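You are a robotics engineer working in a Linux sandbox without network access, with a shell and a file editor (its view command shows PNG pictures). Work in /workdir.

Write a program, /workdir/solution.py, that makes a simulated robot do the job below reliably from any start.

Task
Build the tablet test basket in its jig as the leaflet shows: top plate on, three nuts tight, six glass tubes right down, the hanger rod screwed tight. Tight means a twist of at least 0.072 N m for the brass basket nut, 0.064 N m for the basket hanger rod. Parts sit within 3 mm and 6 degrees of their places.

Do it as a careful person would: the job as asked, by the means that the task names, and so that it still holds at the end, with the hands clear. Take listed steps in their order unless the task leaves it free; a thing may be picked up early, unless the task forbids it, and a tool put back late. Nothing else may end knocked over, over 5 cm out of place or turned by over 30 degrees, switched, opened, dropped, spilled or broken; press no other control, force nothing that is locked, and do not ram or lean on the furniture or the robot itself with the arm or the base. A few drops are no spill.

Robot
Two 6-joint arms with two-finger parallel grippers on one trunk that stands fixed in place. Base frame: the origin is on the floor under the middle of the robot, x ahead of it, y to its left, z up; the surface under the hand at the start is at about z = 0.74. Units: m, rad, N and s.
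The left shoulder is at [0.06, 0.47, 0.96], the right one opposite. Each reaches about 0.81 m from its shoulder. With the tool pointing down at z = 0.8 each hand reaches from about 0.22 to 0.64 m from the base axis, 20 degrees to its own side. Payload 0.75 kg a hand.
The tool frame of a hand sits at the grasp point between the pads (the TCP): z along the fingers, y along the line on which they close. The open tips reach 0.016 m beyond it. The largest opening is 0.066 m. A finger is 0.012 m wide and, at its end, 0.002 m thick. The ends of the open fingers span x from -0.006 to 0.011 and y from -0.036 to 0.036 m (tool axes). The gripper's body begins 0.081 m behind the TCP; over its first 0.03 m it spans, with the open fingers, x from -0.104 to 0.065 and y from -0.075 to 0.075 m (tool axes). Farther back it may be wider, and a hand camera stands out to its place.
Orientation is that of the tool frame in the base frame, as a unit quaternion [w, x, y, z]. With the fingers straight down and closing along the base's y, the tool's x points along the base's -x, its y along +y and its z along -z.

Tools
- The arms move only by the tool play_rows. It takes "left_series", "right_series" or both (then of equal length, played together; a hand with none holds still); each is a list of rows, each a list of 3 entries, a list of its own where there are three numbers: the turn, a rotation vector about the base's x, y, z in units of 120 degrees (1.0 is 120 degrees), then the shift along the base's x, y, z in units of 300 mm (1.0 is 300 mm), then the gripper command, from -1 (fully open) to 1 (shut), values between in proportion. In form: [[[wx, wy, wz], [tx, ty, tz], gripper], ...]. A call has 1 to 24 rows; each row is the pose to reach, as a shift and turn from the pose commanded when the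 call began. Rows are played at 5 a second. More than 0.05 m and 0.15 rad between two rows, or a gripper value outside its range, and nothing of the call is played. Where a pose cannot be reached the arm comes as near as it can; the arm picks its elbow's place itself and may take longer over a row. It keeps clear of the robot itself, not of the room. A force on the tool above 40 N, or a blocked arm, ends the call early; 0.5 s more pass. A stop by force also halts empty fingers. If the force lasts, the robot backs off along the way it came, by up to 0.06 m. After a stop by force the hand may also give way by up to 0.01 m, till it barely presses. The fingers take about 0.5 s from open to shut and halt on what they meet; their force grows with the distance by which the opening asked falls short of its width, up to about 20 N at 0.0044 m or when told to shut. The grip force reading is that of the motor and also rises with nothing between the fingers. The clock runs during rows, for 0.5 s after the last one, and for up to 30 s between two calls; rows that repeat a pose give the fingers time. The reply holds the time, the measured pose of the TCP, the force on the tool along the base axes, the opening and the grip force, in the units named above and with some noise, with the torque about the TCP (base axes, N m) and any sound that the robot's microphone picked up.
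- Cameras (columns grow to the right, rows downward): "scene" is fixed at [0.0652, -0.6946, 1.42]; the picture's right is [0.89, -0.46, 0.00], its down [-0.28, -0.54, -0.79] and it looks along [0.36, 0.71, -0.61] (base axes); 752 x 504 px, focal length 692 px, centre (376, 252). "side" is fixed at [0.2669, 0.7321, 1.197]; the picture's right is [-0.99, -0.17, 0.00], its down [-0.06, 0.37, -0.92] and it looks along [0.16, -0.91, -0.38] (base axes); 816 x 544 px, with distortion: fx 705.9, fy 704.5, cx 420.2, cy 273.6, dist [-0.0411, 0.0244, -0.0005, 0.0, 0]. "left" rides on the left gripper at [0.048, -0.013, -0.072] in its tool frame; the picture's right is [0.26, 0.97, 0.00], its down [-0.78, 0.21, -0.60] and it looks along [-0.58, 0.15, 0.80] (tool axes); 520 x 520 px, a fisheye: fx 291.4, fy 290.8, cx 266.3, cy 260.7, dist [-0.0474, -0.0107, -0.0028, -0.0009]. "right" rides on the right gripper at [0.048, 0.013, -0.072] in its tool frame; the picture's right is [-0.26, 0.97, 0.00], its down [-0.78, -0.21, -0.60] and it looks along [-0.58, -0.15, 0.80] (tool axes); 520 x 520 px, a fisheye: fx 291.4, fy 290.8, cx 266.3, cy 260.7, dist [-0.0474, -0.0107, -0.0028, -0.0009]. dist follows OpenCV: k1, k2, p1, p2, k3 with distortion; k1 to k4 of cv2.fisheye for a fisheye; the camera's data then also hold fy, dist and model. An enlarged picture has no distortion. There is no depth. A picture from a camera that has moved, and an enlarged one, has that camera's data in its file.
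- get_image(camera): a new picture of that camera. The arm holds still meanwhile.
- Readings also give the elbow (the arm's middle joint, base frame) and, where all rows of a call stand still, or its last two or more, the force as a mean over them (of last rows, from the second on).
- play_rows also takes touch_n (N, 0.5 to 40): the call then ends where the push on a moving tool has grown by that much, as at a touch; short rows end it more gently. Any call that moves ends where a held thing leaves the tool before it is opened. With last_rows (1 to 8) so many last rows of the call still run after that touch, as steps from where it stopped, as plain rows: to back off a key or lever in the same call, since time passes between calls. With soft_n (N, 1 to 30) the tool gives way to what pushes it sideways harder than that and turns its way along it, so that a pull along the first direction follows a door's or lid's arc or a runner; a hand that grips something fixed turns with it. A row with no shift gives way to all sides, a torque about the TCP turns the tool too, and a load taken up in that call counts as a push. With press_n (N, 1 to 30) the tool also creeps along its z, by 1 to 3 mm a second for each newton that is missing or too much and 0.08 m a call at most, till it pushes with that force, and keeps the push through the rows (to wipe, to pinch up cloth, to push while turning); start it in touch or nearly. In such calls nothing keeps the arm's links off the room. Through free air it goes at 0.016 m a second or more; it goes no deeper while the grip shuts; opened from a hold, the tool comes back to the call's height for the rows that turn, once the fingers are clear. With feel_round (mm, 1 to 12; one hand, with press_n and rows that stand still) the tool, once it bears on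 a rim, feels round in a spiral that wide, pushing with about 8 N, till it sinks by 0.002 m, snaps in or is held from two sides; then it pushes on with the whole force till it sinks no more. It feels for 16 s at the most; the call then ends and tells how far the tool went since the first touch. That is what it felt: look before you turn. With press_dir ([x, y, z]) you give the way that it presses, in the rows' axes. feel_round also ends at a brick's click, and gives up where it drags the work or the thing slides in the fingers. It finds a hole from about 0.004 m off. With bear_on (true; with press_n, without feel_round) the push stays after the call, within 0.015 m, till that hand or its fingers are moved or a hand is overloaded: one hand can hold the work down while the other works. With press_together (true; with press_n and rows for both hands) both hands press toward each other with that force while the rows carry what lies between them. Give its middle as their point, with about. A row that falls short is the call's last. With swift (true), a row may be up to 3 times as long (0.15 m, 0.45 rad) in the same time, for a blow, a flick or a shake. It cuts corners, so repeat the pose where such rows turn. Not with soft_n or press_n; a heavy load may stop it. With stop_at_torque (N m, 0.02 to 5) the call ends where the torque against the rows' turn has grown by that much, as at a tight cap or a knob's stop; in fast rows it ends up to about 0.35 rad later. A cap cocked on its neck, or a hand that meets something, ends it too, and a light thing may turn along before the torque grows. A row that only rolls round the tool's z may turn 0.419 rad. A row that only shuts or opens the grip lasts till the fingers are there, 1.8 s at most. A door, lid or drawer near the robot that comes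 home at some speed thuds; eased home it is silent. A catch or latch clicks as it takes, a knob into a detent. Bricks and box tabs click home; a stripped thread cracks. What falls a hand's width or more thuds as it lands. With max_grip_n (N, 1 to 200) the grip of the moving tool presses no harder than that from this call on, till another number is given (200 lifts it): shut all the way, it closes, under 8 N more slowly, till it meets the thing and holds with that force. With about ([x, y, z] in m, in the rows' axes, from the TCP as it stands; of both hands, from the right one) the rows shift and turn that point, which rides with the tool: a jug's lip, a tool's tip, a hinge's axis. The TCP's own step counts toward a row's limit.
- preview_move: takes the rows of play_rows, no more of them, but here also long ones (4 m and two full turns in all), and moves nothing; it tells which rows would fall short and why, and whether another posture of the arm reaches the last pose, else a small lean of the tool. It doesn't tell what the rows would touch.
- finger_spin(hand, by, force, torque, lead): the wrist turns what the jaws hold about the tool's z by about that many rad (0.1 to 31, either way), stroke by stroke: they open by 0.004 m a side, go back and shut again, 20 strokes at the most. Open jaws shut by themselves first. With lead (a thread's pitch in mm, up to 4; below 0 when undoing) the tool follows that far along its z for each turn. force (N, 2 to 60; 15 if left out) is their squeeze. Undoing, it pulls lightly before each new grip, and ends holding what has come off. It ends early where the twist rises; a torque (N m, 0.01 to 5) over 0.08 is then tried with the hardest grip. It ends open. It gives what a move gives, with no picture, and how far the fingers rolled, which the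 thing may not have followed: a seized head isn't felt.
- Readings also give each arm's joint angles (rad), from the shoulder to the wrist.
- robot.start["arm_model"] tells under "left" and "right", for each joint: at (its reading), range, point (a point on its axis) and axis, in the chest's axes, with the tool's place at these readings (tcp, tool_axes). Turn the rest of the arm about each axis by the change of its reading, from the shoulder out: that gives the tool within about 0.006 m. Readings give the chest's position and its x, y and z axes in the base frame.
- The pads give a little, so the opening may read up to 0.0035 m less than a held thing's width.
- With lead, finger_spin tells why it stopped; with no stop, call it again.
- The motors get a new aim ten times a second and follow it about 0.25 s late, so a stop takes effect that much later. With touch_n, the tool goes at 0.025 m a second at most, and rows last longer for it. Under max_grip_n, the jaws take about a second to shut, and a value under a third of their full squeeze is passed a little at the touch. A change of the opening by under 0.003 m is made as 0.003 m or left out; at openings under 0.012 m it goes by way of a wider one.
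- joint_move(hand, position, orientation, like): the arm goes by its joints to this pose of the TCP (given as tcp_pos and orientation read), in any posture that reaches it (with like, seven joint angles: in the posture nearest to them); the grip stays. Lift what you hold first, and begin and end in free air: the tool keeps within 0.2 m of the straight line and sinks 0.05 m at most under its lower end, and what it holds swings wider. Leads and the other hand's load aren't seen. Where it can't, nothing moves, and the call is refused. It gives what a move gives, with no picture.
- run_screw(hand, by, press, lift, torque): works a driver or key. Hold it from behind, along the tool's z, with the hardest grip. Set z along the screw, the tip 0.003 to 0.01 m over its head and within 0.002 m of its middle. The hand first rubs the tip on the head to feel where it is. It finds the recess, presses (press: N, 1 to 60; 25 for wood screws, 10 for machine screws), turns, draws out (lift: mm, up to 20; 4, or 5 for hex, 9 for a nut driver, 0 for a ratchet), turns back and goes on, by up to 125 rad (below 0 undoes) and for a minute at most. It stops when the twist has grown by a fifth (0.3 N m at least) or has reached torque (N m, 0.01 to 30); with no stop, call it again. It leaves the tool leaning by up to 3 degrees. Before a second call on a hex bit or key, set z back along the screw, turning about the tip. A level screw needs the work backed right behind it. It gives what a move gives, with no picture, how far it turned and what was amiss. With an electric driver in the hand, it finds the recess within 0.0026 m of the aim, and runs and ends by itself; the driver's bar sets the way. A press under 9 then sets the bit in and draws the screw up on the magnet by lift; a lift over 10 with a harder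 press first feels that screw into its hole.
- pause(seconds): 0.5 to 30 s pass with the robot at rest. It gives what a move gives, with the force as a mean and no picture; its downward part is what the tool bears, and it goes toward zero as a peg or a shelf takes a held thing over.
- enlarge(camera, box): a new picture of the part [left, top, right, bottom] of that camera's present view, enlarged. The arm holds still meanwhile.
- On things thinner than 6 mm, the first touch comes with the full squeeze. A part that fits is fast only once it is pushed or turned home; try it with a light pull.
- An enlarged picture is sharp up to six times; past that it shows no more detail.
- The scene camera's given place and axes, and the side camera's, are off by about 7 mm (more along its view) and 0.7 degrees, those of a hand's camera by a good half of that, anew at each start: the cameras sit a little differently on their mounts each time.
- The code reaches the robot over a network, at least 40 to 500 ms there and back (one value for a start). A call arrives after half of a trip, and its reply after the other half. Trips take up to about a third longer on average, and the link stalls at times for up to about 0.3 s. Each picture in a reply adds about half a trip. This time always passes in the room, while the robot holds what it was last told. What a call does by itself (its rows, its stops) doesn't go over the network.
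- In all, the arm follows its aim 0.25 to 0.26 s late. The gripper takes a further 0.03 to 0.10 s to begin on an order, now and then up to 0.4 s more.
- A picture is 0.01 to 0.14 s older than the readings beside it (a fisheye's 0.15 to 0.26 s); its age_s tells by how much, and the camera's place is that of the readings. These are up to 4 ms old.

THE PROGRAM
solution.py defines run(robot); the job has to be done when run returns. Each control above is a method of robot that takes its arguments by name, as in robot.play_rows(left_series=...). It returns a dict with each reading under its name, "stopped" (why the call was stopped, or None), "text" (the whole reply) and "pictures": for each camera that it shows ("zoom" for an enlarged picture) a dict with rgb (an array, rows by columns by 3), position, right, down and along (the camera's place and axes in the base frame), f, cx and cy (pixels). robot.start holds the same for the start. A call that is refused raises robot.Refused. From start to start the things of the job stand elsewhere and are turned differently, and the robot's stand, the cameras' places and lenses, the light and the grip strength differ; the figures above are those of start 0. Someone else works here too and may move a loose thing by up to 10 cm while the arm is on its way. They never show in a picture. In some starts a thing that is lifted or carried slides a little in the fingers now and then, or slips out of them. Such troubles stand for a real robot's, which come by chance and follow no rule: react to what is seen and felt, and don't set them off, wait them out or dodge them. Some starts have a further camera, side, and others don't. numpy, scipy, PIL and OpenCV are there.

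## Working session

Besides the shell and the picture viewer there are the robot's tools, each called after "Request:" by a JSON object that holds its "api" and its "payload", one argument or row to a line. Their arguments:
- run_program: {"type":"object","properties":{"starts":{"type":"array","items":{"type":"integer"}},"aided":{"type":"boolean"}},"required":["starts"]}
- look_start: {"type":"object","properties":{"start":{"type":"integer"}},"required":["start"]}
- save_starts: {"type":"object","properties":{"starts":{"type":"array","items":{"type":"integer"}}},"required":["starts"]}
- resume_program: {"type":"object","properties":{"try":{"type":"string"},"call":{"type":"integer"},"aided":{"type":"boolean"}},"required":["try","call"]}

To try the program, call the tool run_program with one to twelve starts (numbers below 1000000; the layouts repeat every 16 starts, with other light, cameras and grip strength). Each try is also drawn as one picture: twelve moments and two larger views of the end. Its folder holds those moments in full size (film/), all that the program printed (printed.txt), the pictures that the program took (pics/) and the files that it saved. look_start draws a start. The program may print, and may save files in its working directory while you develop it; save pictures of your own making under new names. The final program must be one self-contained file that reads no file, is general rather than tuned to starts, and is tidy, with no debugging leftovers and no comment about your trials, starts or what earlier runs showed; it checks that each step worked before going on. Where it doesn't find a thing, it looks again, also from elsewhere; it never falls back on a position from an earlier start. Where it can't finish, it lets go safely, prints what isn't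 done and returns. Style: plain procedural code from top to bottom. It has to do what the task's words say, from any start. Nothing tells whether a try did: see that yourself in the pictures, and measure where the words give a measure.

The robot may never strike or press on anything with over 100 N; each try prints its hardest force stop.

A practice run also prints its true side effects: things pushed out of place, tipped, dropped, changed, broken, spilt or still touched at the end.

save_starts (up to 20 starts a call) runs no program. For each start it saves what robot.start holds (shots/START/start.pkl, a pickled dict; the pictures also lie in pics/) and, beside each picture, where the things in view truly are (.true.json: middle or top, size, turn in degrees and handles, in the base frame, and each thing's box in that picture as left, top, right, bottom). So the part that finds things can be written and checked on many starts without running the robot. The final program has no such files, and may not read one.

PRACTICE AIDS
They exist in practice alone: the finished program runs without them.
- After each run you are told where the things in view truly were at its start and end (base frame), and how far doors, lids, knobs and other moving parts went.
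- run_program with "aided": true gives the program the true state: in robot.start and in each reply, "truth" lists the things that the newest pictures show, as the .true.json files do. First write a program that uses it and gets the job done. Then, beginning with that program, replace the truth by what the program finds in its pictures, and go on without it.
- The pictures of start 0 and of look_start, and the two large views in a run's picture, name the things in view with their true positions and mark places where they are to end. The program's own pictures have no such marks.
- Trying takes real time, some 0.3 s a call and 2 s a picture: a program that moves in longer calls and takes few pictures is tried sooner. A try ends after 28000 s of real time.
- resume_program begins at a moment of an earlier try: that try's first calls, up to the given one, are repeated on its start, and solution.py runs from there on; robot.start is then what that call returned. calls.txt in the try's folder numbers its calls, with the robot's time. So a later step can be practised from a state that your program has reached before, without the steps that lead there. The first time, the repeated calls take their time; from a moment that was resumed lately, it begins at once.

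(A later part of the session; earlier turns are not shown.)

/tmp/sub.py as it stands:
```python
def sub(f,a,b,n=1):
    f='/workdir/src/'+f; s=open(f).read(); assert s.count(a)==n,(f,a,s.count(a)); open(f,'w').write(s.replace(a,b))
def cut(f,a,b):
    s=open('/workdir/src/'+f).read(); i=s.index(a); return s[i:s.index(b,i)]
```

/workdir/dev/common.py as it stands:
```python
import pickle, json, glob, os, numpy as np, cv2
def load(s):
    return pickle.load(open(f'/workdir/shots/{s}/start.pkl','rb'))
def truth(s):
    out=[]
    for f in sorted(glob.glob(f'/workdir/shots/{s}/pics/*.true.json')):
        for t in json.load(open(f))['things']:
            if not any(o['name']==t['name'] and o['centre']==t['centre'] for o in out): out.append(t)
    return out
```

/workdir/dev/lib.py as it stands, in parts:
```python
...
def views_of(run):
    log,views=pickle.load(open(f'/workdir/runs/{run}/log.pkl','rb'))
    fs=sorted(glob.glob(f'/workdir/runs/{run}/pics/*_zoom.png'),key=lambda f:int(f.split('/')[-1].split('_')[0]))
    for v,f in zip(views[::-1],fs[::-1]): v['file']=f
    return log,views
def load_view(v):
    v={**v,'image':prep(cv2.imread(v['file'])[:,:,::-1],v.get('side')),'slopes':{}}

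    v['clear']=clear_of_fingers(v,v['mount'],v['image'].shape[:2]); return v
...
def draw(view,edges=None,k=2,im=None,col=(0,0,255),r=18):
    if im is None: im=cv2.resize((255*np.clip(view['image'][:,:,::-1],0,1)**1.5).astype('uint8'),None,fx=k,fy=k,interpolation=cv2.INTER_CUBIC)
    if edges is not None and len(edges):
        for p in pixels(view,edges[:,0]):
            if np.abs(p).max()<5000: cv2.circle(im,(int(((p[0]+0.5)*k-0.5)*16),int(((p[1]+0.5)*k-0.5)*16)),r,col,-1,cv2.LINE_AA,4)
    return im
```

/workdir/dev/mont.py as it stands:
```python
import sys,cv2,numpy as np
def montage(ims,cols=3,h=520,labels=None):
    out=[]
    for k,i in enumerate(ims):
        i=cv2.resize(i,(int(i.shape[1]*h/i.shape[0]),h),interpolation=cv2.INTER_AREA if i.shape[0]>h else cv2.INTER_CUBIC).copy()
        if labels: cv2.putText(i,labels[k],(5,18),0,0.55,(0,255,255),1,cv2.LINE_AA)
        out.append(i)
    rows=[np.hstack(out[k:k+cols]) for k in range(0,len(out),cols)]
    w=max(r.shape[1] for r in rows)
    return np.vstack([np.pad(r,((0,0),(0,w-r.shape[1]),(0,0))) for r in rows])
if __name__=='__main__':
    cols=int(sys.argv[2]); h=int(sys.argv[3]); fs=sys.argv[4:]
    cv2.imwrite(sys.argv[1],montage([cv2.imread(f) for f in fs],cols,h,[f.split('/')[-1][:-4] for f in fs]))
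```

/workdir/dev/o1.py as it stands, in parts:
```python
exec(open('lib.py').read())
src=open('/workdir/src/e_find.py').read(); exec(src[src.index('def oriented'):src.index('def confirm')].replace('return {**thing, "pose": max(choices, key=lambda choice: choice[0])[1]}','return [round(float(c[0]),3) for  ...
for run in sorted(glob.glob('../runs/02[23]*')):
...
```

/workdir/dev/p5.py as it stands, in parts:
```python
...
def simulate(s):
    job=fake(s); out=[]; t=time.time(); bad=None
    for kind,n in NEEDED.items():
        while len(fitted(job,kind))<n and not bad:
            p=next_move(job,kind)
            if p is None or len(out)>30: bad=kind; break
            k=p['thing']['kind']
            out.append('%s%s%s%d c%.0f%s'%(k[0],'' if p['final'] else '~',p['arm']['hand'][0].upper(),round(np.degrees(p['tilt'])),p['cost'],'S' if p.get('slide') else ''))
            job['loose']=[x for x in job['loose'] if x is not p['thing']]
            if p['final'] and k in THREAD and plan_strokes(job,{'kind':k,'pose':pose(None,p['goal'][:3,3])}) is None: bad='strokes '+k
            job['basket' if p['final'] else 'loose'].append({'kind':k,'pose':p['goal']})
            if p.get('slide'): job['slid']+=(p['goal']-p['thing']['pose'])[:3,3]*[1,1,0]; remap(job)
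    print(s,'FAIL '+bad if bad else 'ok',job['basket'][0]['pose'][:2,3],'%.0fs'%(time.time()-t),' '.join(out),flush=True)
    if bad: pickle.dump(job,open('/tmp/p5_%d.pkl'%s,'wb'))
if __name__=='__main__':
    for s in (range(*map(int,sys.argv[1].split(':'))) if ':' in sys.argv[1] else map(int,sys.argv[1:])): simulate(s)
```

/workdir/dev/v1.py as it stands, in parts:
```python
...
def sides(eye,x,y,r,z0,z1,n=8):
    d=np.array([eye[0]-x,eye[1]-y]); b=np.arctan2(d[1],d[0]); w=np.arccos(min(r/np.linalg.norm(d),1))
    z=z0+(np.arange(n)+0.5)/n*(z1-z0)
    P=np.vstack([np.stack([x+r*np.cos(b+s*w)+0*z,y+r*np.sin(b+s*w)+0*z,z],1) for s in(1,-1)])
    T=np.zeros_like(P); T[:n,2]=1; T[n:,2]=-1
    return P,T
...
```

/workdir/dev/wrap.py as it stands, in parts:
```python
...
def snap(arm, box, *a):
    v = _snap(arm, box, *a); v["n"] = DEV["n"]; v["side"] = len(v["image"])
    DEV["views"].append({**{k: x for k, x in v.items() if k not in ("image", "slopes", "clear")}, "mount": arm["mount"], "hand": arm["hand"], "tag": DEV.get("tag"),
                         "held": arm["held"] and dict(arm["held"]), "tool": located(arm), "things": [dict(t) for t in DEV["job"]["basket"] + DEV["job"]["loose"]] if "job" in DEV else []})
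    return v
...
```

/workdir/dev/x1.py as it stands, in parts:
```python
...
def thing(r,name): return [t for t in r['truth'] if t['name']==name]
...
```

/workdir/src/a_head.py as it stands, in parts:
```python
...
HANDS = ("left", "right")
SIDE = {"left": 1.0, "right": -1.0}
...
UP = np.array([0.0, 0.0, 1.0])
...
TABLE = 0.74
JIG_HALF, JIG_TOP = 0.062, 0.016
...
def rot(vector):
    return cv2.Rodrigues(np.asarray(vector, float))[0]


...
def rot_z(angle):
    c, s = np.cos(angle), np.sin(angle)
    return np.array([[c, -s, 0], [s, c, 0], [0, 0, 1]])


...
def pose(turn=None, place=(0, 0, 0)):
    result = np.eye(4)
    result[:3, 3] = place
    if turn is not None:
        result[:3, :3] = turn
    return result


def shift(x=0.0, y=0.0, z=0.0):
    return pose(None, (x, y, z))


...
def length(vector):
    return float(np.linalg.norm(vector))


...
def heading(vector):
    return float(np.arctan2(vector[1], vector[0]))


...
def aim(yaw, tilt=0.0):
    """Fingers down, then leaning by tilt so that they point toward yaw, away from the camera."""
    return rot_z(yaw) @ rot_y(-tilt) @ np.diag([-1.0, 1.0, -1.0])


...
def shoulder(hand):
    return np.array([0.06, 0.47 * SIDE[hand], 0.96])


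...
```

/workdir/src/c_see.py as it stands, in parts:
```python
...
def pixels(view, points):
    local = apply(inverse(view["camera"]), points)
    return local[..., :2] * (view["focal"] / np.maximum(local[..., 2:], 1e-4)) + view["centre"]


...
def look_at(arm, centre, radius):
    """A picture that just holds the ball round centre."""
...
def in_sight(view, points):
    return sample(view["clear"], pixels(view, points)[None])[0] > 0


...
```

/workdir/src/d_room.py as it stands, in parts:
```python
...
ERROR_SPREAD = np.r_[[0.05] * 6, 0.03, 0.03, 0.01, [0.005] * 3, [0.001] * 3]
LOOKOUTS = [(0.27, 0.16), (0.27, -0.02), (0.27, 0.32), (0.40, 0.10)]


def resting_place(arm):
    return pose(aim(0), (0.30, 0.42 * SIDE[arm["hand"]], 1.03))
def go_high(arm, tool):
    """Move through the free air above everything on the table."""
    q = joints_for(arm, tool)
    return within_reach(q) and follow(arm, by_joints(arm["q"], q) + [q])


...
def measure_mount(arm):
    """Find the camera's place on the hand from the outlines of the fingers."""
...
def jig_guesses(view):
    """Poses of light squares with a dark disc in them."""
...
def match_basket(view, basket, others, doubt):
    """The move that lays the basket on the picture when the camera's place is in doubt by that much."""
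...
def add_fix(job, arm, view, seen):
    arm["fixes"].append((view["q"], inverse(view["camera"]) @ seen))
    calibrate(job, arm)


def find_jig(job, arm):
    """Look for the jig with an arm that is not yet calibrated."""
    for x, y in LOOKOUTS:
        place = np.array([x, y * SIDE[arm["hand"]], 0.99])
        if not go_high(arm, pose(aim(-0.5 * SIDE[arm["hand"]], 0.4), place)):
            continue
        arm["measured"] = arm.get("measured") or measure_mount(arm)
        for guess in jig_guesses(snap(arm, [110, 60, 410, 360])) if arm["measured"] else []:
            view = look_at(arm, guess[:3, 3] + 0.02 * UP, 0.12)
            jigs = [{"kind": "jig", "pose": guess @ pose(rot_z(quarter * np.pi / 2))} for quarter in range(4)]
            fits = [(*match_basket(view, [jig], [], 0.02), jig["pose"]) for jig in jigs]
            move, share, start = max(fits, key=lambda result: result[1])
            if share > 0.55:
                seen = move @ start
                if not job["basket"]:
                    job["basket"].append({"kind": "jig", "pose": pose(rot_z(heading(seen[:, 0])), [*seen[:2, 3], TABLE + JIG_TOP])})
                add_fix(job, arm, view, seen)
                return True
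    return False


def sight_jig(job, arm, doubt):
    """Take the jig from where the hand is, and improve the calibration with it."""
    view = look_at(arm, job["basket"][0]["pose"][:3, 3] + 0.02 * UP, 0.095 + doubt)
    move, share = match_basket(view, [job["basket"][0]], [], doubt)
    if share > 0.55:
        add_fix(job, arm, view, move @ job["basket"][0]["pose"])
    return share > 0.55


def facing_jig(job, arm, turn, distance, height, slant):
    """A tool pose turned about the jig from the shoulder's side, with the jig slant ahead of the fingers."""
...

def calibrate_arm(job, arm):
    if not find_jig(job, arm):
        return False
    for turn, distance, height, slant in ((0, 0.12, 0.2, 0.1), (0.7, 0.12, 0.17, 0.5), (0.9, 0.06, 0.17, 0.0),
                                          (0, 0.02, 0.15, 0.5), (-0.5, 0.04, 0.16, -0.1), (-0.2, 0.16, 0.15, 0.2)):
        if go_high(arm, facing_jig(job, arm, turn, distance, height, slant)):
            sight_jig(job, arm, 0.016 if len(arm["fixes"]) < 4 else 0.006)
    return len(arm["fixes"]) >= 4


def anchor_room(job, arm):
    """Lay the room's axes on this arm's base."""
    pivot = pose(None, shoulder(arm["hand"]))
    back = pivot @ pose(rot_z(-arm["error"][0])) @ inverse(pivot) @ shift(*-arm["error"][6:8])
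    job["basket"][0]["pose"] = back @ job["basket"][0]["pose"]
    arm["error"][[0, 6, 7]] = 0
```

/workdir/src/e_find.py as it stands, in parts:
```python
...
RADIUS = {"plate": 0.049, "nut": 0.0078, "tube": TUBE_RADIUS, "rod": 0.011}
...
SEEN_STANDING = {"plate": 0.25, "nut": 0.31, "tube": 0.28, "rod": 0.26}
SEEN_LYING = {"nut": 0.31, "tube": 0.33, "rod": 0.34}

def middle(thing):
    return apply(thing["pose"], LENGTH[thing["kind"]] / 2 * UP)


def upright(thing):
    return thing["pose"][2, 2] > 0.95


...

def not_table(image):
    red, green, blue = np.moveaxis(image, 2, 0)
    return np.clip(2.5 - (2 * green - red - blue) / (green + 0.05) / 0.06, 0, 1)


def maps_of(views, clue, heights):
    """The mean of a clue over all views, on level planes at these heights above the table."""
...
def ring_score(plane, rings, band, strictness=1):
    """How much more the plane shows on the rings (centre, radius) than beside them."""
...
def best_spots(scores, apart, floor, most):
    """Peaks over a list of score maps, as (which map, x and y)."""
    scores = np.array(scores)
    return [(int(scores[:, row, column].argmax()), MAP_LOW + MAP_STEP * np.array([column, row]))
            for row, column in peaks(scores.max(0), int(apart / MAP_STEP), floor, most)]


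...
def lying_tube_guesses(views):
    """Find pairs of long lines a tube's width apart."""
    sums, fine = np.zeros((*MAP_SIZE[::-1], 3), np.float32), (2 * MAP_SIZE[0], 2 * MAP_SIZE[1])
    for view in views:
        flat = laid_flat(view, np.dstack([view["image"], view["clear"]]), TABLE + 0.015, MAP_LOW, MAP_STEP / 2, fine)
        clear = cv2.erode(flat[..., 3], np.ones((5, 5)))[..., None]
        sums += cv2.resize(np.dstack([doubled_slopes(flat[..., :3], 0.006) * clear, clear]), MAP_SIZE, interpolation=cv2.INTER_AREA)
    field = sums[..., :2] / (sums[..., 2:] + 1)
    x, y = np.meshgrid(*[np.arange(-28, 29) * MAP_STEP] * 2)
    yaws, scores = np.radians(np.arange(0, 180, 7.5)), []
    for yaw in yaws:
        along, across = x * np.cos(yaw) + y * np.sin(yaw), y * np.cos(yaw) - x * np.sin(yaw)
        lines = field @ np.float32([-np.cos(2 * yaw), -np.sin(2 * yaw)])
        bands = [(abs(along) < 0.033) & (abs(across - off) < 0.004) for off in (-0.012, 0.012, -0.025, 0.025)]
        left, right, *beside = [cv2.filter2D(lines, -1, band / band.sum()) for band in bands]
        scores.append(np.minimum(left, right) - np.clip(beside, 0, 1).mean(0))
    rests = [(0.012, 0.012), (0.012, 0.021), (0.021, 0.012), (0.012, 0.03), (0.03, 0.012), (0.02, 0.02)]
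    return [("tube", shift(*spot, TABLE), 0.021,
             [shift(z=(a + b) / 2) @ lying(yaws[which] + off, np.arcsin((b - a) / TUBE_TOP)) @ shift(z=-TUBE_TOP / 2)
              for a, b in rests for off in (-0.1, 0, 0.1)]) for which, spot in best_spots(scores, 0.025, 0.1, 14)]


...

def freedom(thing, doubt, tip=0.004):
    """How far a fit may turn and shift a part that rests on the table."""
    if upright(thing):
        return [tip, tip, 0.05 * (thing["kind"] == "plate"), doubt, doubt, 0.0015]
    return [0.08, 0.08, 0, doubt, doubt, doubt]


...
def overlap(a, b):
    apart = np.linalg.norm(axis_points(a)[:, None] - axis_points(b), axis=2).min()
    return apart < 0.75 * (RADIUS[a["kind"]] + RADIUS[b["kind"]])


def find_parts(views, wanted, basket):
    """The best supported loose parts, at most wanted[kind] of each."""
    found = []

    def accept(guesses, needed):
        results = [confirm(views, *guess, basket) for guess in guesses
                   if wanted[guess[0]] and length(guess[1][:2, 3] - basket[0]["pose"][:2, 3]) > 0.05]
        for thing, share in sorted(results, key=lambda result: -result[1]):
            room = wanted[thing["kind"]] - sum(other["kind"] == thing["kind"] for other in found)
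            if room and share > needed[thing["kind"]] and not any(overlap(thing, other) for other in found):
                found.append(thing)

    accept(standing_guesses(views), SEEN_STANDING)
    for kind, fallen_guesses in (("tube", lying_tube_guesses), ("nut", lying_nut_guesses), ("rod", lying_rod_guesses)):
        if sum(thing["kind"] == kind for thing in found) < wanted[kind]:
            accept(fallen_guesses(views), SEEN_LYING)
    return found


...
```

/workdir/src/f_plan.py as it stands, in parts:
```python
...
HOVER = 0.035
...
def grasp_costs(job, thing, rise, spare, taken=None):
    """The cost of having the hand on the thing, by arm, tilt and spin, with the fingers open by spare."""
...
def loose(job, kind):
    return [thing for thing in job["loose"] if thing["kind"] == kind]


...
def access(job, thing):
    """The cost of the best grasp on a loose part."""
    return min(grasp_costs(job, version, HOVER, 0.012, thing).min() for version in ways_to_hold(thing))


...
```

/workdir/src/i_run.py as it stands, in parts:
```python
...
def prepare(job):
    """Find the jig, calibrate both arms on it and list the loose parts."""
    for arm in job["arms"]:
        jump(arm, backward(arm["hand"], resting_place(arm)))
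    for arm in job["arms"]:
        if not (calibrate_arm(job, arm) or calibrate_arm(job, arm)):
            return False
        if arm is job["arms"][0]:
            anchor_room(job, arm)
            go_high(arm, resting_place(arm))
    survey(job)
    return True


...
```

View /tmp/a.png

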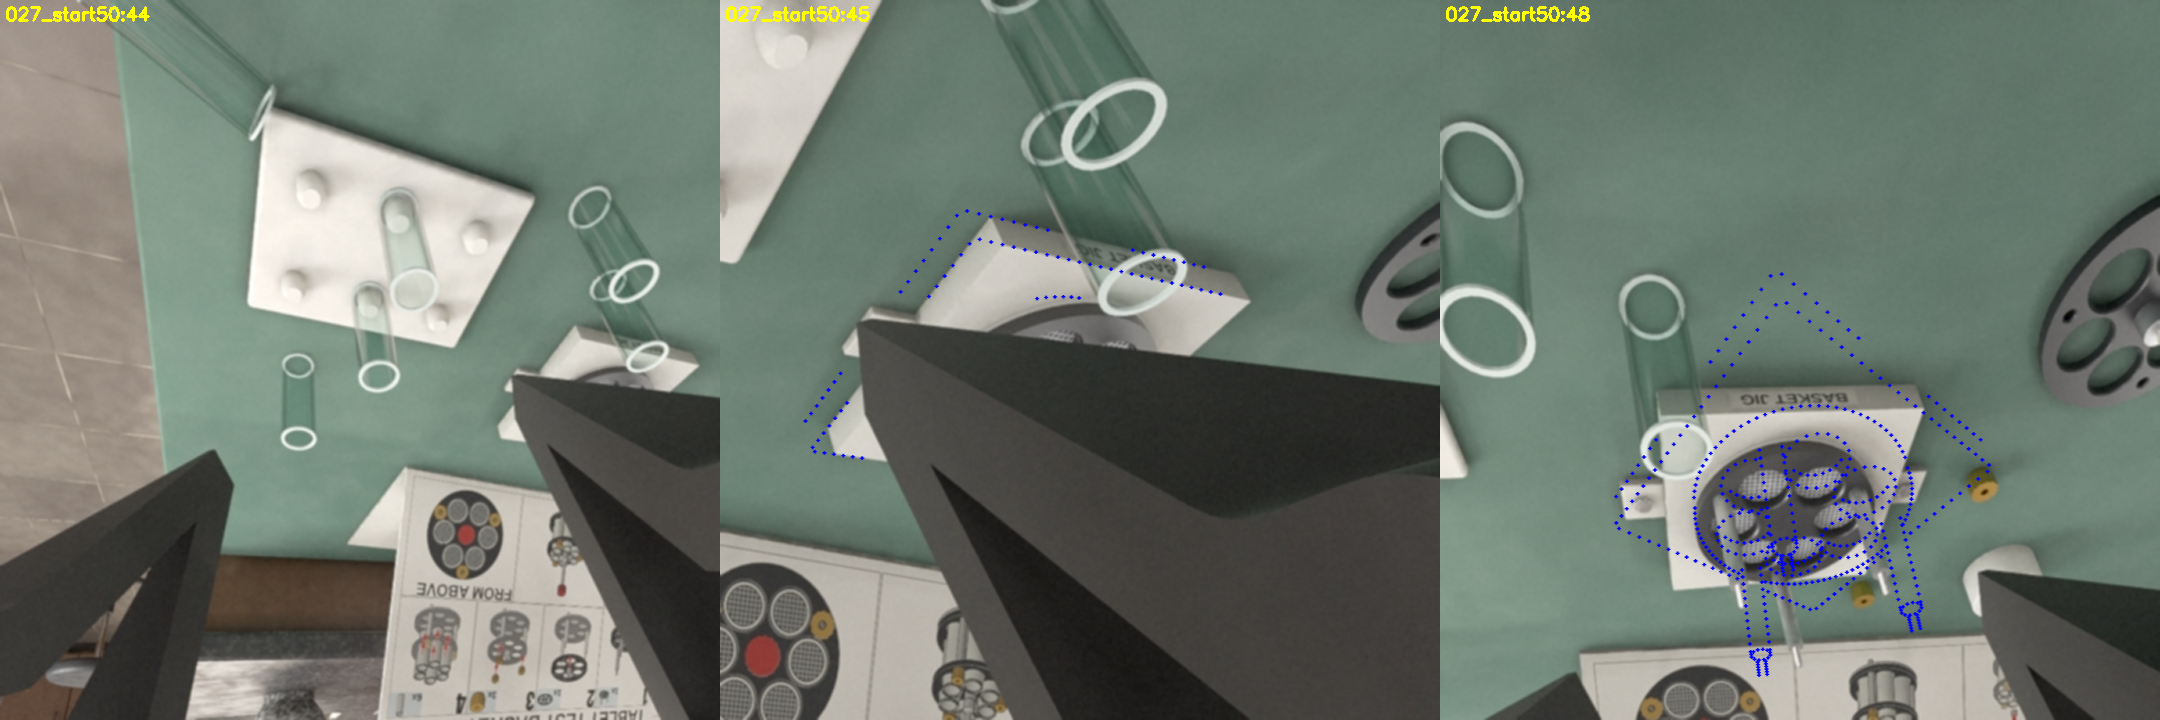

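```bash
cd /workdir/runs; for s in 52 54 55 56 63; do echo "== $s"; grep -E "drops|SABOTAGE|survey|False|None|NONE|REFUSED|replan|lost|slide|relay|lay |Trace|Error" 027_start$s/dev.txt | grep -v -E "turn \(|regrip True|move_one False|settle" | cut -c1-240; done
```

```text
== 52
[0 0s cpu0] drops {('tube', 4): 0.5922508414820706, ('rod', 1): 0.16277685819157775, ('nut', 1): 0.4689951022450348}
[136 160s cpu30] survey ['j'] nut(486,182) nut(563,316) tube(260,59) tube(287,-176) plate(355,243) tube(482,-11) tube(366,-195) nut(471,343) tube(322,-129) rod(482,236) tube(456,-157,lying)
[172 238s cpu35] SABOTAGE dropped nut from [552.19 244.7  856.01] [([0.561, 0.25, 0.746], -56.0, 0)]
[172 238s cpu35]     seat None ['0.69']
[181 245s cpu35]   inspect None ['0.77', '0.10', '0.16'] [([0.494, 0.187, 0.746], -110.0, 0)]
[181 245s cpu35]   free_hand None w 19.9
[256 322s cpu57] survey ['j', 'p'] tube(481,-11) tube(260,59) tube(287,-176) nut(553,244) nut(485,182) nut(471,343) tube(322,-129) tube(365,-196) rod(482,236) tube(457,-157,lying)
[543 908s cpu95] SABOTAGE dropped tube from [423.47 -19.35 913.54] [([0.466, 0.065, 0.798], 60.0, 0)]
[543 908s cpu95]     seat None ['0.50']
[552 915s cpu95]   inspect None ['0.46', '0.14', '0.08'] [([0.442, 0.108, 0.798], -114.0, 0)]
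[552 915s cpu95]   free_hand None w 30.0
[627 990s cpu113] survey ['j', 'p', 'n', 'n', 'n', 't', 't', 't'] tube(287,-176) rod(482,236) tube(452,-195,lying)
[665 1061s cpu123] PLAN tube right lay tilt 90 cost 10.0 from [ 452. -195.  753.] to [231. -84. 752.] grip 68
[683 1099s cpu132] PLAN tube left relay tilt -60 cost 8.3 from [250. -49. 751.] to [310. 190. 740.] grip 68
[734 1190s cpu134] PLAN tube NONE
[808 1266s cpu151] survey ['j', 'p', 'n', 'n', 'n', 't', 't', 't', 't', 't'] rod(481,235)
[808 1266s cpu151] PLAN tube NONE
[881 1355s cpu168] survey ['j', 'p', 'n', 'n', 'n', 't', 't', 't', 't', 't'] rod(483,236)
[881 1355s cpu168] PLAN tube NONE
[955 1445s cpu183] survey ['j', 'p', 'n', 'n', 'n', 't', 't', 't', 't', 't'] rod(482,236)
[955 1445s cpu183] PLAN tube NONE
[1029 1535s cpu202] survey ['j', 'p', 'n', 'n', 'n', 't', 't', 't', 't', 't'] rod(483,236)
[1029 1535s cpu202] PLAN tube NONE
[1103 1627s cpu218] survey ['j', 'p', 'n', 'n', 'n', 't', 't', 't', 't', 't'] rod(482,236)
== 54
[0 0s cpu1] drops {('tube', 5): 0.2046049782278814, ('tube', 1): 0.549562263852714, ('nut', 1): 0.2061259939837198}
[139 196s cpu18] survey ['j'] nut(616,291) tube(378,33) tube(366,-47) nut(549,270) nut(461,353) tube(626,-60) plate(369,326) tube(572,79) tube(489,-21) rod(553,351) tube(427,31)
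[173 263s cpu21] SABOTAGE dropped nut from [461.25 352.02 849.85] [([0.458, 0.349, 0.746], 161.0, 0)]
[173 263s cpu21]     seat None ['0.79']
[182 272s cpu22]   inspect None ['0.65', '0.00', '0.00'] [([0.544, 0.267, 0.746], 113.0, 0)]
[182 272s cpu22]   free_hand None w 19.9
[257 367s cpu28] survey ['j', 'p'] tube(626,-60) tube(366,-45) tube(378,33) tube(489,-20) nut(616,291) tube(572,79) nut(461,351) nut(549,270) rod(553,352) tube(429,31)
[454 838s cpu48] SABOTAGE dropped tube from [466.62  80.55 892.2 ] [([0.482, -0.025, 0.787], -90.0, 0)]
[454 838s cpu48]     seat None ['0.47']
[463 848s cpu49]   inspect None ['0.54', '0.14', '0.14'] [([0.574, 0.078, 0.779], 120.0, 0)]
[463 848s cpu49]   free_hand None w 30.0
[538 942s cpu65] survey ['j', 'p', 'n', 'n', 'n'] tube(366,-45) tube(624,-60) tube(579,82) tube(379,33) tube(489,-20) rod(553,352) tube(554,77,lying)
[634 1134s cpu84] SABOTAGE dropped tube from [486.31 -22.65 899.96] [([0.437, -0.053, 0.76], -76.0, 90)]
[634 1134s cpu84]     seat None ['0.62']
[643 1143s cpu84]   inspect None ['0.81', '0.00', '0.00'] [([0.493, 0.208, 0.798], 130.0, 0)]
[643 1143s cpu84]   free_hand None w 30.0
[718 1238s cpu101] survey ['j', 'p', 'n', 'n', 'n', 't', 't', 't'] tube(625,-60) rod(553,351) tube(550,76,lying) tube(443,-48,lying)
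[718 1238s cpu104] PLAN tube right relay tilt 36 cost 7.6 from [625. -60. 780.] to [355.  25. 740.] grip 68
[767 1343s cpu117] PLAN tube left lay tilt 90 cost 13.8 from [550.  76. 753.] to [359. 149. 752.] grip 53
[785 1391s cpu126] PLAN tube right relay tilt -60 cost 7.6 from [341. 115. 751.] to [325. -65. 740.] grip 68
[790 1414s cpu126]   fetch replan w 37.1 g 0.1 F [ 0.1  0.3 -1.1]
[790 1414s cpu133] PLAN tube right relay tilt -60 cost 7.5 from [333. 118. 752.] to [325. -65. 740.] grip 68
[836 1506s cpu143] PLAN tube NONE
[836 1506s cpu144] PLAN tube NONE
[909 1605s cpu161] survey ['j', 'p', 'n', 'n', 'n', 't', 't', 't', 't', 't'] rod(553,351) tube(445,-48,lying)
[909 1605s cpu169] PLAN tube NONE
[909 1605s cpu169] PLAN tube NONE
[982 1720s cpu185] survey ['j', 'p', 'n', 'n', 'n', 't', 't', 't', 't', 't'] rod(553,352) tube(444,-48,lying)
[982 1720s cpu193] PLAN tube NONE
[982 1720s cpu193] PLAN tube NONE
[1056 1837s cpu211] survey ['j', 'p', 'n', 'n', 'n', 't', 't', 't', 't', 't'] rod(553,351)
[1056 1837s cpu211] PLAN tube NONE
[1130 1948s cpu227] survey ['j', 'p', 'n', 'n', 'n', 't', 't', 't', 't', 't'] rod(553,352) tube(444,-48,lying)
== 55
[0 0s cpu0] drops {('tube', 5): 0.15679204263450466, ('plate', 1): 0.5598055984860443, ('nut', 3): 0.2731024190484951}
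[136 195s cpu15] survey ['j'] nut(487,202) tube(528,-155) nut(471,73) nut(476,274) tube(357,-386) plate(356,115) tube(378,-277) rod(559,-16) tube(315,-197) tube(355,-231) tube(301,-257)
[140 212s cpu16]   find_again None ['0.05']
[140 212s cpu16]   fetch lost w 25.8 g 0.0 F [-1.4 -1.8 -0.3]
[140 212s cpu16]   free_hand None w 25.8
[215 307s cpu23] survey ['j'] tube(357,-387) nut(471,73) nut(487,202) nut(476,275) tube(529,-155) tube(356,-230) tube(379,-277) plate(414,157) tube(316,-197) tube(302,-257) rod(558,-15)
[230 341s cpu24] SABOTAGE dropped plate from [438.28  58.93 866.33] [([0.452, 0.076, 0.752], 110.0, 0)]
[230 341s cpu24]     seat None ['0.66']
[237 350s cpu25]   inspect None ['0.86', '0.08', '0.03'] [([0.452, 0.076, 0.752], 110.0, 0)]
[237 350s cpu25]   free_hand None w 19.0
[312 446s cpu31] survey ['j'] nut(476,275) tube(357,-386) nut(487,202) tube(528,-155) tube(355,-230) tube(316,-197) nut(468,77) tube(379,-276) tube(302,-257) rod(559,-16)
[312 446s cpu31] PLAN plate NONE
[385 544s cpu38] survey ['j'] tube(529,-155) tube(357,-387) nut(487,202) nut(476,275) nut(469,77) tube(316,-196) tube(379,-277) tube(302,-257) tube(356,-230) rod(558,-16)
[385 544s cpu38] PLAN plate NONE
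[459 645s cpu45] survey ['j'] tube(357,-386) nut(487,202) nut(476,275) tube(528,-155) nut(468,77) tube(379,-277) tube(315,-197) tube(355,-230) rod(559,-15) tube(302,-257)
[459 645s cpu45] PLAN plate NONE
[533 746s cpu52] survey ['j'] tube(356,-386) nut(477,274) nut(487,202) nut(468,77) tube(529,-155) tube(355,-230) rod(558,-15) tube(316,-197) tube(302,-257) tube(380,-277)
[533 746s cpu52] PLAN plate NONE
[607 848s cpu58] survey ['j'] tube(528,-155) nut(476,275) tube(357,-387) nut(487,202) nut(468,77) tube(316,-197) tube(355,-230) tube(379,-277) rod(558,-15) tube(302,-257)
== 56
[0 0s cpu0] drops {('nut', 1): 0.5891195306942887, ('tube', 6): 0.15546678226019806, ('rod', 1): 0.5449968030095912}
[136 178s cpu16] survey ['j'] tube(440,7) tube(469,-184) nut(428,189) plate(276,278) nut(452,282) nut(490,150) tube(326,-111) tube(334,-60) tube(404,-130) rod(550,264) tube(319,-163)
[171 242s cpu20] SABOTAGE dropped nut from [441.99 190.84 868.08] [([0.427, 0.183, 0.746], 71.0, 0)]
[171 242s cpu20]     seat None ['0.72']
[180 251s cpu20]   inspect None ['0.69', '0.07', '0.06'] [([0.427, 0.183, 0.746], 71.0, 0)]
[180 251s cpu20]   free_hand None w 19.9
[255 336s cpu28] survey ['j', 'p'] tube(440,7) tube(334,-60) nut(428,188) tube(404,-130) tube(469,-184) tube(327,-111) tube(319,-163) rod(549,264) nut(490,150) nut(515,246,lying)
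[376 615s cpu38] PLAN nut NONE
[376 615s cpu38] PLAN nut NONE
[449 698s cpu45] survey ['j', 'p', 'n', 'n'] tube(440,7) tube(334,-60) tube(469,-184) tube(327,-111) tube(404,-130) rod(550,264) tube(319,-162) nut(514,246)
[453 713s cpu45]   find_again None ['0.22']
[453 713s cpu45]   fetch lost w 26.9 g 0.0 F [-1.4  0.9 -0.7]
[453 713s cpu45]   free_hand None w 26.9
[528 798s cpu53] survey ['j', 'p', 'n', 'n'] tube(440,6) tube(469,-184) tube(334,-60) tube(327,-111) rod(550,263) tube(403,-130) tube(319,-163) nut(515,246,lying)
[528 798s cpu55] PLAN nut NONE
[528 798s cpu55] PLAN nut NONE
[601 888s cpu63] survey ['j', 'p', 'n', 'n'] tube(469,-184) rod(549,263) tube(440,7) tube(334,-60) tube(327,-111) tube(404,-129) tube(320,-162) nut(515,246,lying)
[601 888s cpu65] PLAN nut NONE
[601 888s cpu65] PLAN nut NONE
[675 982s cpu70] survey ['j', 'p', 'n', 'n'] tube(470,-184) tube(440,7) tube(334,-60) tube(403,-130) tube(327,-111) rod(549,263) tube(319,-162) nut(514,247)
[678 993s cpu71]   find_again None ['0.24']
[678 993s cpu71]   fetch lost w 26.9 g 0.1 F [-2.9  2.   0.3]
[678 993s cpu71]   free_hand None w 26.9
[753 1079s cpu77] survey ['j', 'p', 'n', 'n'] tube(440,7) tube(469,-184) rod(549,264) tube(403,-130) tube(326,-111) tube(319,-163) tube(334,-60) nut(515,246,lying)
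== 63
[0 0s cpu1] drops {('rod', 1): 0.47935197146939157, ('nut', 3): 0.4828630525249561, ('tube', 2): 0.3795220352347747}
[136 174s cpu15] survey ['j'] tube(348,9) tube(445,-36) nut(433,213) tube(442,-148) nut(343,115) tube(385,-162) tube(455,-198) tube(306,-222) plate(315,316) nut(437,404) rod(565,300)
[292 502s cpu27] SABOTAGE dropped nut from [461.32 317.91 857.79] [([0.455, 0.312, 0.746], -56.0, 0)]
[292 502s cpu27]     seat None ['0.78']
[301 510s cpu28]   inspect None ['0.65', '0.00', '0.00'] [([0.483, 0.081, 0.831], 77.0, 0)]
[301 510s cpu28]   free_hand None w 20.0
[376 593s cpu34] survey ['j', 'p', 'n', 'n'] tube(347,9) nut(460,317) tube(307,-222) tube(445,-36) tube(384,-162) tube(442,-148) tube(455,-199) rod(565,300)
[481 809s cpu51] SABOTAGE dropped tube from [444.71 -35.75 889.05] [([0.433, -0.042, 0.779], -179.0, 0)]
[481 809s cpu51]     seat None ['0.79']
[490 817s cpu52]   inspect None ['0.31', '0.04', '0.08'] [([0.466, 0.066, 0.798], -13.0, 0)]
[490 817s cpu52]   free_hand None w 29.9
[565 899s cpu57] survey ['j', 'p', 'n', 'n', 'n', 't'] tube(445,-36) tube(306,-222) tube(384,-162) tube(455,-198) tube(442,-148) rod(565,300)
[632 1012s cpu70] PLAN tube right relay tilt 0 cost 5.5 from [ 442. -148.  786.] to [325.  -5. 740.] grip 68
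[678 1090s cpu76] PLAN tube right relay tilt 0 cost 4.0 from [ 306. -222.  779.] to [325.  -5. 740.] grip 68
[733 1181s cpu80] PLAN tube right relay tilt 0 cost 5.4 from [ 455. -198.  787.] to [325.  -5. 740.] grip 68
[793 1283s cpu83] SABOTAGE dropped rod from [557.99 265.72 907.58] [([0.58, 0.214, 0.749], -145.0, 87)]
[793 1283s cpu83]     seat None ['0.73']
[802 1291s cpu83]   inspect None ['0.69', '0.12', '0.03'] [([0.58, 0.214, 0.749], -145.0, 87)]
[802 1291s cpu83]   free_hand None w 26.9
[877 1374s cpu96] survey ['j', 'p', 'n', 'n', 'n', 't', 't', 't', 't', 't', 't'] rod(587,223,lying)
[877 1374s cpu98] PLAN rod NONE
[877 1374s cpu98] PLAN rod NONE
[950 1467s cpu111] survey ['j', 'p', 'n', 'n', 'n', 't', 't', 't', 't', 't', 't'] rod(587,223,lying)
[950 1467s cpu112] PLAN rod NONE
[950 1467s cpu112] PLAN rod NONE
[1024 1562s cpu127] survey ['j', 'p', 'n', 'n', 'n', 't', 't', 't', 't', 't', 't'] rod(587,222,lying)
[1024 1562s cpu129] PLAN rod NONE
[1024 1562s cpu129] PLAN rod NONE
[1098 1661s cpu142] survey ['j', 'p', 'n', 'n', 'n', 't', 't', 't', 't', 't', 't'] rod(587,222,lying)
[1098 1661s cpu143] PLAN rod NONE
[1098 1661s cpu143] PLAN rod NONE
[1172 1755s cpu157] survey ['j', 'p', 'n', 'n', 'n', 't', 't', 't', 't', 't', 't'] rod(587,222,lying)
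[1172 1755s cpu158] PLAN rod NONE
[1172 1755s cpu158] PLAN rod NONE
[1246 1852s cpu172] survey ['j', 'p', 'n', 'n', 'n', 't', 't', 't', 't', 't', 't'] rod(587,222,lying)
```

```bash
cd /workdir/dev; cat > p6.py <<'E'
exec(open('p5.py').read().replace("__name__=='__main__'","False"))
for s in map(int,sys.argv[1:]):
    job=pickle.load(open('/tmp/p5_%d.pkl'%s,'rb')); j=job['basket'][0]['pose'][:2,3]
    print(s,'jig',j,[(t['kind'],np.round((middle(t)[:2]-j)*1e3)) for t in job['loose'] if t['kind']!='tube'])
    for t in loose(job,'nut'):
        c=grasp_costs(job,t,HOVER,0.012,t); print('  access',c.min(), 'alone',access({**job,'loose':[t]},t),'reach',[round(length(middle(t)[:2]-shoulder(h)[:2]),3) for h in HANDS])
        print('  no plate',access({**job,'basket':job['basket'][:1]},t))
E
python3 p6.py 91 102 142 182; awk '{for(i=1;i<=NF;i++) if($i ~ /^c[0-9]+S?$/){c=substr($i,2)+0; if(c>m) m=c}; h[int(m/3)*3]++; m=0} END{for(k in h) print k,h[k]}' /tmp/p5_a.txt | sort -n; grep -c S /tmp/p5_a.txt
```

```text
91 jig [0.49 0.03] [('rod', array([ 67., 187.])), ('nut', array([114., 163.]))]
  access inf alone 0.26192165520898075 reach [0.612, 0.859]
  no plate inf
102 jig [ 0.44 -0.02] [('rod', array([ 58., 104.])), ('nut', array([111.,  86.]))]
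  access inf alone 2.754828909541479 reach [0.638, 0.728]
  no plate inf
142 jig [ 0.39 -0.07] [('rod', array([ 85., 123.])), ('nut', array([91., 55.]))]
  access inf alone inf reach [0.643, 0.621]
  no plate inf
182 jig [ 0.49 -0.02] [('rod', array([ 75., 176.])), ('nut', array([15., 86.]))]
  access inf alone inf reach [0.603, 0.698]
  no plate inf
0 3
3 14
6 73
9 105
12 3
5
```

```bash
cd /workdir/dev; cat f3.py; cat > f9.py <<'E'
exec(open('lib.py').read())
run,lo,hi=sys.argv[1],int(sys.argv[2]),int(sys.argv[3]); c=np.array(list(map(float,sys.argv[4:7])))
log,views=views_of(run); V=[load_view(v) for v in views if lo<v['n']<=hi][-36:]
vs=sorted([v for v in V if in_sight(v,c[None])[0]],key=lambda v:length(v['camera'][:3,3]-c)); print(len(vs))
ims=[]
for v in vs[:8]:
    im=draw(v,k=1); p=(pixels(v,c)).astype(int); im=cv2.copyMakeBorder(im,160,160,160,160,cv2.BORDER_CONSTANT); ims.append(im[p[1]:p[1]+320,p[0]:p[0]+320])
while len(ims)%4: ims.append(ims[0]*0)
cv2.imwrite('/tmp/a.png',np.vstack([np.hstack(ims[i:i+4]) for i in range(0,len(ims),4)]))
E
python3 f9.py 027_start52 734 808 0.547 -0.112 0.752; python3 f3.py 027_start52 734 808 tube 1
```

```text
exec(open('lib.py').read())
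run=sys.argv[1]; log,views=views_of(run); a,b=int(sys.argv[2]),int(sys.argv[3])
V=[load_view(v) for v in views if a<v['n']<=b][-36:]; basket=[t for t in V[0]['things'] if length(t['pose'][:2,3]-V[0]['things'][0]['pose'][:2,3])<0.05]
_c=confirm
def confirm(*a):
    r=_c(*a); print('  ',a[1],np.round(a[2][:3,3]*1e3),np.round(middle(r[0])*1e3),'tilt %.0f share %.2f'%(np.degrees(np.arccos(r[0]['pose'][2,2])),r[1])); return r
want={k:0 for k in NEEDED}; want[sys.argv[4]]=int(sys.argv[5])
print(len(V)); find_parts(V,want,basket)
9
36
   tube [ 600. -132.  748.] [ 601. -131.  787.] tilt 0 share 0.18
   tube [ 598. -162.  748.] [ 598. -163.  786.] tilt 0 share 0.17
   tube [ 662. -177.  740.] [ 663. -174.  779.] tilt 0 share 0.08
   tube [ 562. -174.  748.] [ 562. -174.  787.] tilt 0 share 0.13
   tube [ 546. -132.  740.] [ 547. -133.  779.] tilt 0 share 0.12
   tube [443. 601. 748.] [439. 601. 787.] tilt 0 share 0.10
   tube [602.  21. 740.] [605.  22. 778.] tilt 0 share 0.09
   tube [ 544. -158.  740.] [ 543. -159.  779.] tilt 0 share 0.15
   tube [ 670. -100.  740.] [669. -96. 779.] tilt 0 share 0.06
   tube [426. 609. 740.] [428. 608. 778.] tilt 0 share 0.04
   tube [ 649. -196.  748.] [ 653. -193.  786.] tilt 0 share 0.06
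   tube [368.  77. 740.] [376.  98. 759.] tilt 79 share 0.15
   tube [574.  12. 740.] [574.   9. 761.] tilt 76 share 0.13
   tube [581. 128. 740.] [600. 117. 762.] tilt 102 share 0.15
   tube [ 294. -118.  740.] [ 306. -109.  762.] tilt 76 share 0.08
   tube [ 560. -112.  740.] [ 540. -109.  759.] tilt 106 share 0.19
   tube [ 281. -165.  740.] [ 290. -167.  760.] tilt 77 share 0.11
   tube [350. 562. 740.] [347. 561. 761.] tilt 104 share 0.12
   tube [ 719. -310.  740.] [ 700. -328.  760.] tilt 89 share 0.23
   tube [557. -68. 740.] [567. -47. 761.] tilt 78 share 0.08
   tube [ 578. -309.  740.] [ 576. -329.  765.] tilt 73 share 0.21
   tube [ 534. -190.  740.] [ 551. -187.  750.] tilt 89 share 0.18
   tube [413.  24. 740.] [411.  26. 759.] tilt 108 share 0.21
   tube [ 660. -310.  740.] [ 669. -328.  760.] tilt 78 share 0.22
   tube [ 371. -122.  740.] [ 369. -100.  760.] tilt 78 share 0.05
```

View /tmp/a.png

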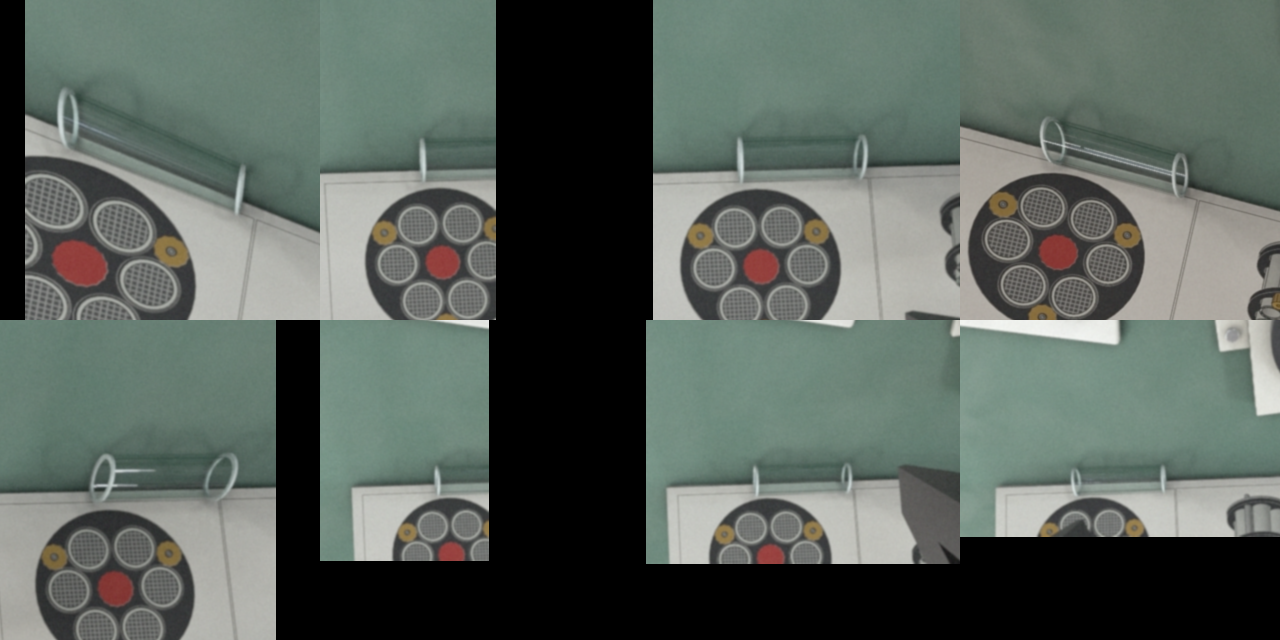

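```bash
cd /workdir/dev; cp -r ../src /tmp/src_027; cat > /tmp/e2.py <<'E'
exec(open('/tmp/sub.py').read())
# ---- finding the jig
old=cut('d_room.py','def find_jig(job, arm):','def sight_jig(')
sub('d_room.py',old,'''def find_jig(job, arm):
    """Look for the jig with an arm that is not yet calibrated. It counts if one of its four quarter turns clearly fits best."""
    for guess in jig_guesses(snap(arm, [110, 60, 410, 360])):
        view = look_at(arm, guess[:3, 3] + 0.02 * UP, 0.12)
        jigs = [{"kind": "jig", "pose": guess @ pose(rot_z(quarter * np.pi / 2))} for quarter in range(4)]
        fits = sorted([(*match_basket(view, [jig], [], 0.02), jig["pose"]) for jig in jigs], key=lambda result: -result[1])
        move, share, start = fits[0]
        if share > max(0.55, fits[1][1] + 0.12):
            seen = move @ start
            if not job["basket"]:
                job["basket"] = [{"kind": "jig", "pose": pose(rot_z(heading(seen[:, 0])), [*seen[:2, 3], TABLE + JIG_TOP])}]
            add_fix(job, arm, view, seen)
            return True
    return False


''')
old=cut('d_room.py','def calibrate_arm(job, arm):','def anchor_room(')
sub('d_room.py',old,'''def calibrate_arm(job, arm):
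    """Find the jig from one lookout after another, then take it from several sides."""
    side, known, measured = SIDE[arm["hand"]], job["basket"], False
    lookouts = [facing_jig(job, arm, 0, 0.16, 0.23, 0.2)] if known else []
    lookouts += [pose(aim(-yaw * side, 0.4), (x, y * side, 0.99)) for yaw in (0.5, 0.1) for x, y in LOOKOUTS]
    for lookout in lookouts:
        job["basket"], arm["fixes"], arm["error"] = known, [], np.zeros(15)
        if not go_high(arm, lookout):
            continue
        measured = measured or measure_mount(arm)
        if not (measured and find_jig(job, arm)):
            continue
        for sighting in SIGHTINGS:
            if go_high(arm, facing_jig(job, arm, *sighting)):
                sight_jig(job, arm, 0.016 if len(arm["fixes"]) < 4 else 0.006)
        if len(arm["fixes"]) >= 5:
            return True
    return False


''')
sub('d_room.py','''(0.40, 0.10)]
''','''(0.40, 0.10)]
SIGHTINGS = [(0, 0.12, 0.2, 0.1), (0.7, 0.12, 0.17, 0.5), (0.9, 0.06, 0.17, 0.0),
             (0, 0.02, 0.15, 0.5), (-0.5, 0.04, 0.16, -0.1), (-0.2, 0.16, 0.15, 0.2)]
''')
sub('i_run.py','if not (calibrate_arm(job, arm) or calibrate_arm(job, arm)):','if not calibrate_arm(job, arm):')

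# ---- finding fallen parts
sub('e_find.py','''    rests = [(0.012, 0.012), (0.012, 0.021), (0.021, 0.012), (0.012, 0.03), (0.03, 0.012), (0.02, 0.02)]
''','''    level, leaning = [(0.012, 0.012), (0.02, 0.02)], [(0.012, 0.021), (0.021, 0.012), (0.012, 0.03), (0.03, 0.012)]
''')
sub('e_find.py','''for a, b in rests for off in (-0.1, 0, 0.1)]) for which, spot in best_spots(scores, 0.025, 0.1, 14)]''',
'''for a, b in ends for off in (-0.1, 0, 0.1)])
            for which, spot in best_spots(scores, 0.025, 0.1, 14) for ends in (level, leaning)]''')
sub('e_find.py','''def freedom(thing, doubt, tip=0.004):
    """How far a fit may turn and shift a part that rests on the table."""
    if upright(thing):
        return''','''def leaning_plate_guesses(views):
    """A plate that has come down on something rests on its rim at the other side."""
    spots = best_spots([ring_score(maps_of(views, dark, [0.012])[0], [((0, 0), 0)], 0.035)], 0.05, 0.2, 4)
    turns = [pose(rot(lean * rot_z(way)[:, 0]) @ rot_z(yaw), RADIUS["plate"] * np.sin(lean) * UP) for lean in (0.09, 0.18, 0.27)
             for way in np.radians(np.arange(0, 360, 30)) for yaw in np.radians(np.arange(0, 60, 6))]
    return [("plate", shift(*spot, TABLE), 0.012, turns) for _, spot in spots]


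def freedom(thing, doubt):
    """How far a fit may turn and shift a part that rests on the table."""
    if upright(thing):
        tip = 0.004 if thing["pose"][2, 2] > 0.999 else 0.05
        return''')
sub('e_find.py','''def not_table(image):''','''def dark(image):
    return np.clip((1 - image[..., 1] / np.median(image[..., 1])) / 0.15, 0, 1) * not_table(image)


def not_table(image):''')
sub('e_find.py','''    return apart < 0.75 * (RADIUS[a["kind"]] + RADIUS[b["kind"]])''','''    return apart < 0.75 * (RADIUS[a["kind"]] + RADIUS[b["kind"]]) and {a["kind"], b["kind"]} != {"plate", "nut"}''')
sub('e_find.py','''(("tube", lying_tube_guesses), ("nut", lying_nut_guesses), ("rod", lying_rod_guesses)):''','''(("plate", leaning_plate_guesses), ("tube", lying_tube_guesses),
                                 ("nut", lying_nut_guesses), ("rod", lying_rod_guesses)):''')
sub('e_find.py','SEEN_LYING = {"nut"','SEEN_LYING = {"plate": 0.3, "nut"')
E
python3 /tmp/e2.py; python3 f3.py 027_start52 734 808 tube 1 | grep -E " 5[456]"; for r in "183 255" "376 449" "455 528" "601 675"; do python3 f3.py 027_start56 $r nut 9 | grep " 51"; done; python3 f3.py 027_start55 239 312 plate 2;  for r in "836 909" "982 1056"; do python3 f3.py 027_start54 $r tube 1 | grep -E " 4[345].\. +-[3-6]"; done
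```

```text
   tube [ 562. -174.  748.] [ 562. -174.  787.] tilt 0 share 0.13
   tube [ 546. -132.  740.] [ 547. -133.  779.] tilt 0 share 0.12
   tube [ 544. -158.  740.] [ 543. -159.  779.] tilt 0 share 0.15
   tube [ 560. -112.  740.] [ 556. -116.  753.] tilt 89 share 0.15
   tube [ 560. -112.  740.] [ 540. -109.  759.] tilt 106 share 0.19
   tube [350. 562. 740.] [350. 571. 753.] tilt 89 share 0.11
   tube [350. 562. 740.] [347. 561. 761.] tilt 104 share 0.12
   tube [ 534. -190.  740.] [ 551. -187.  750.] tilt 89 share 0.18
   tube [ 534. -190.  740.] [ 550. -186.  756.] tilt 96 share 0.14
36
   plate [444.  80. 740.] [445.  80. 753.] tilt 0 share 0.57
   plate [ 684. -476.  740.] [ 685. -472.  765.] tilt 15 share 0.06
   plate [491. 483. 740.] [482. 483. 756.] tilt 6 share 0.04
   plate [444.  96. 740.] [442.  81. 759.] tilt 11 share 0.20
```

```bash
cd /workdir/dev; grep -n "survey\|move_one False" ../runs/027_start56/dev.txt | cut -c1-60; python3 f3.py 027_start56 182 255 nut 9 | head -30;  python3 f3.py 027_start56 376 449 nut 9 | head; python3 f3.py 027_start54 982 1056 tube 1 | grep -E "\[ ?4[2345]"; python3 f9.py 027_start56 376 449 0.514 0.246 0.747
```

```text
4:[136 178s cpu16] survey ['j'] tube(440,7) tube(469,-184) n
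32:[182 255s cpu20] move_one False
33:[255 336s cpu28] survey ['j', 'p'] tube(440,7) tube(334,-
120:[449 698s cpu45] survey ['j', 'p', 'n', 'n'] tube(440,7)
126:[455 716s cpu45] move_one False
127:[528 798s cpu53] survey ['j', 'p', 'n', 'n'] tube(440,6)
130:[601 888s cpu63] survey ['j', 'p', 'n', 'n'] tube(469,-1
133:[675 982s cpu70] survey ['j', 'p', 'n', 'n'] tube(470,-1
139:[680 996s cpu71] move_one False
140:[753 1079s cpu77] survey ['j', 'p', 'n', 'n'] tube(440,7
36
   nut [514. 246. 740.] [513. 247. 745.] tilt 0 share 0.28
   nut [428. 189. 740.] [428. 188. 747.] tilt 0 share 0.63
   nut [491. 150. 740.] [490. 150. 747.] tilt 0 share 0.44
   nut [202. 549. 740.] [202. 549. 747.] tilt 0 share 0.20
   nut [202. 607. 740.] [198. 611. 747.] tilt 0 share 0.06
   nut [314. 579. 740.] [317. 576. 747.] tilt 0 share 0.09
   nut [239. 600. 740.] [242. 598. 746.] tilt 0 share 0.14
   nut [276. 597. 740.] [277. 593. 746.] tilt 0 share 0.09
   nut [514. 246. 748.] [515. 246. 746.] tilt 92 share 0.45
   nut [428. 189. 748.] [427. 189. 750.] tilt 87 share 0.25
   nut [491. 150. 748.] [489. 149. 749.] tilt 88 share 0.26
36
   nut [514. 246. 740.] [514. 246. 745.] tilt 0 share 0.38
   nut [200. 550. 740.] [201. 549. 746.] tilt 0 share 0.15
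   nut [314. 579. 740.] [317. 576. 746.] tilt 0 share 0.13
   nut [202. 604. 740.] [205. 600. 746.] tilt 0 share 0.04
   nut [238. 600. 740.] [242. 601. 746.] tilt 0 share 0.15
   nut [276. 595. 740.] [279. 594. 747.] tilt 0 share 0.14
   nut [ 702. -165.  740.] [ 702. -168.  746.] tilt 0 share 0.06
   nut [514. 246. 748.] [515. 246. 746.] tilt 90 share 0.54
   tube [431. 178. 740.] [445. 157. 761.] tilt 88 share 0.16
   tube [431. 178. 740.] [447. 158. 756.] tilt 86 share 0.14
   tube [446. -45. 740.] [442. -48. 760.] tilt 90 share 0.29
   tube [446. -45. 740.] [443. -49. 759.] tilt 94 share 0.28
9
```

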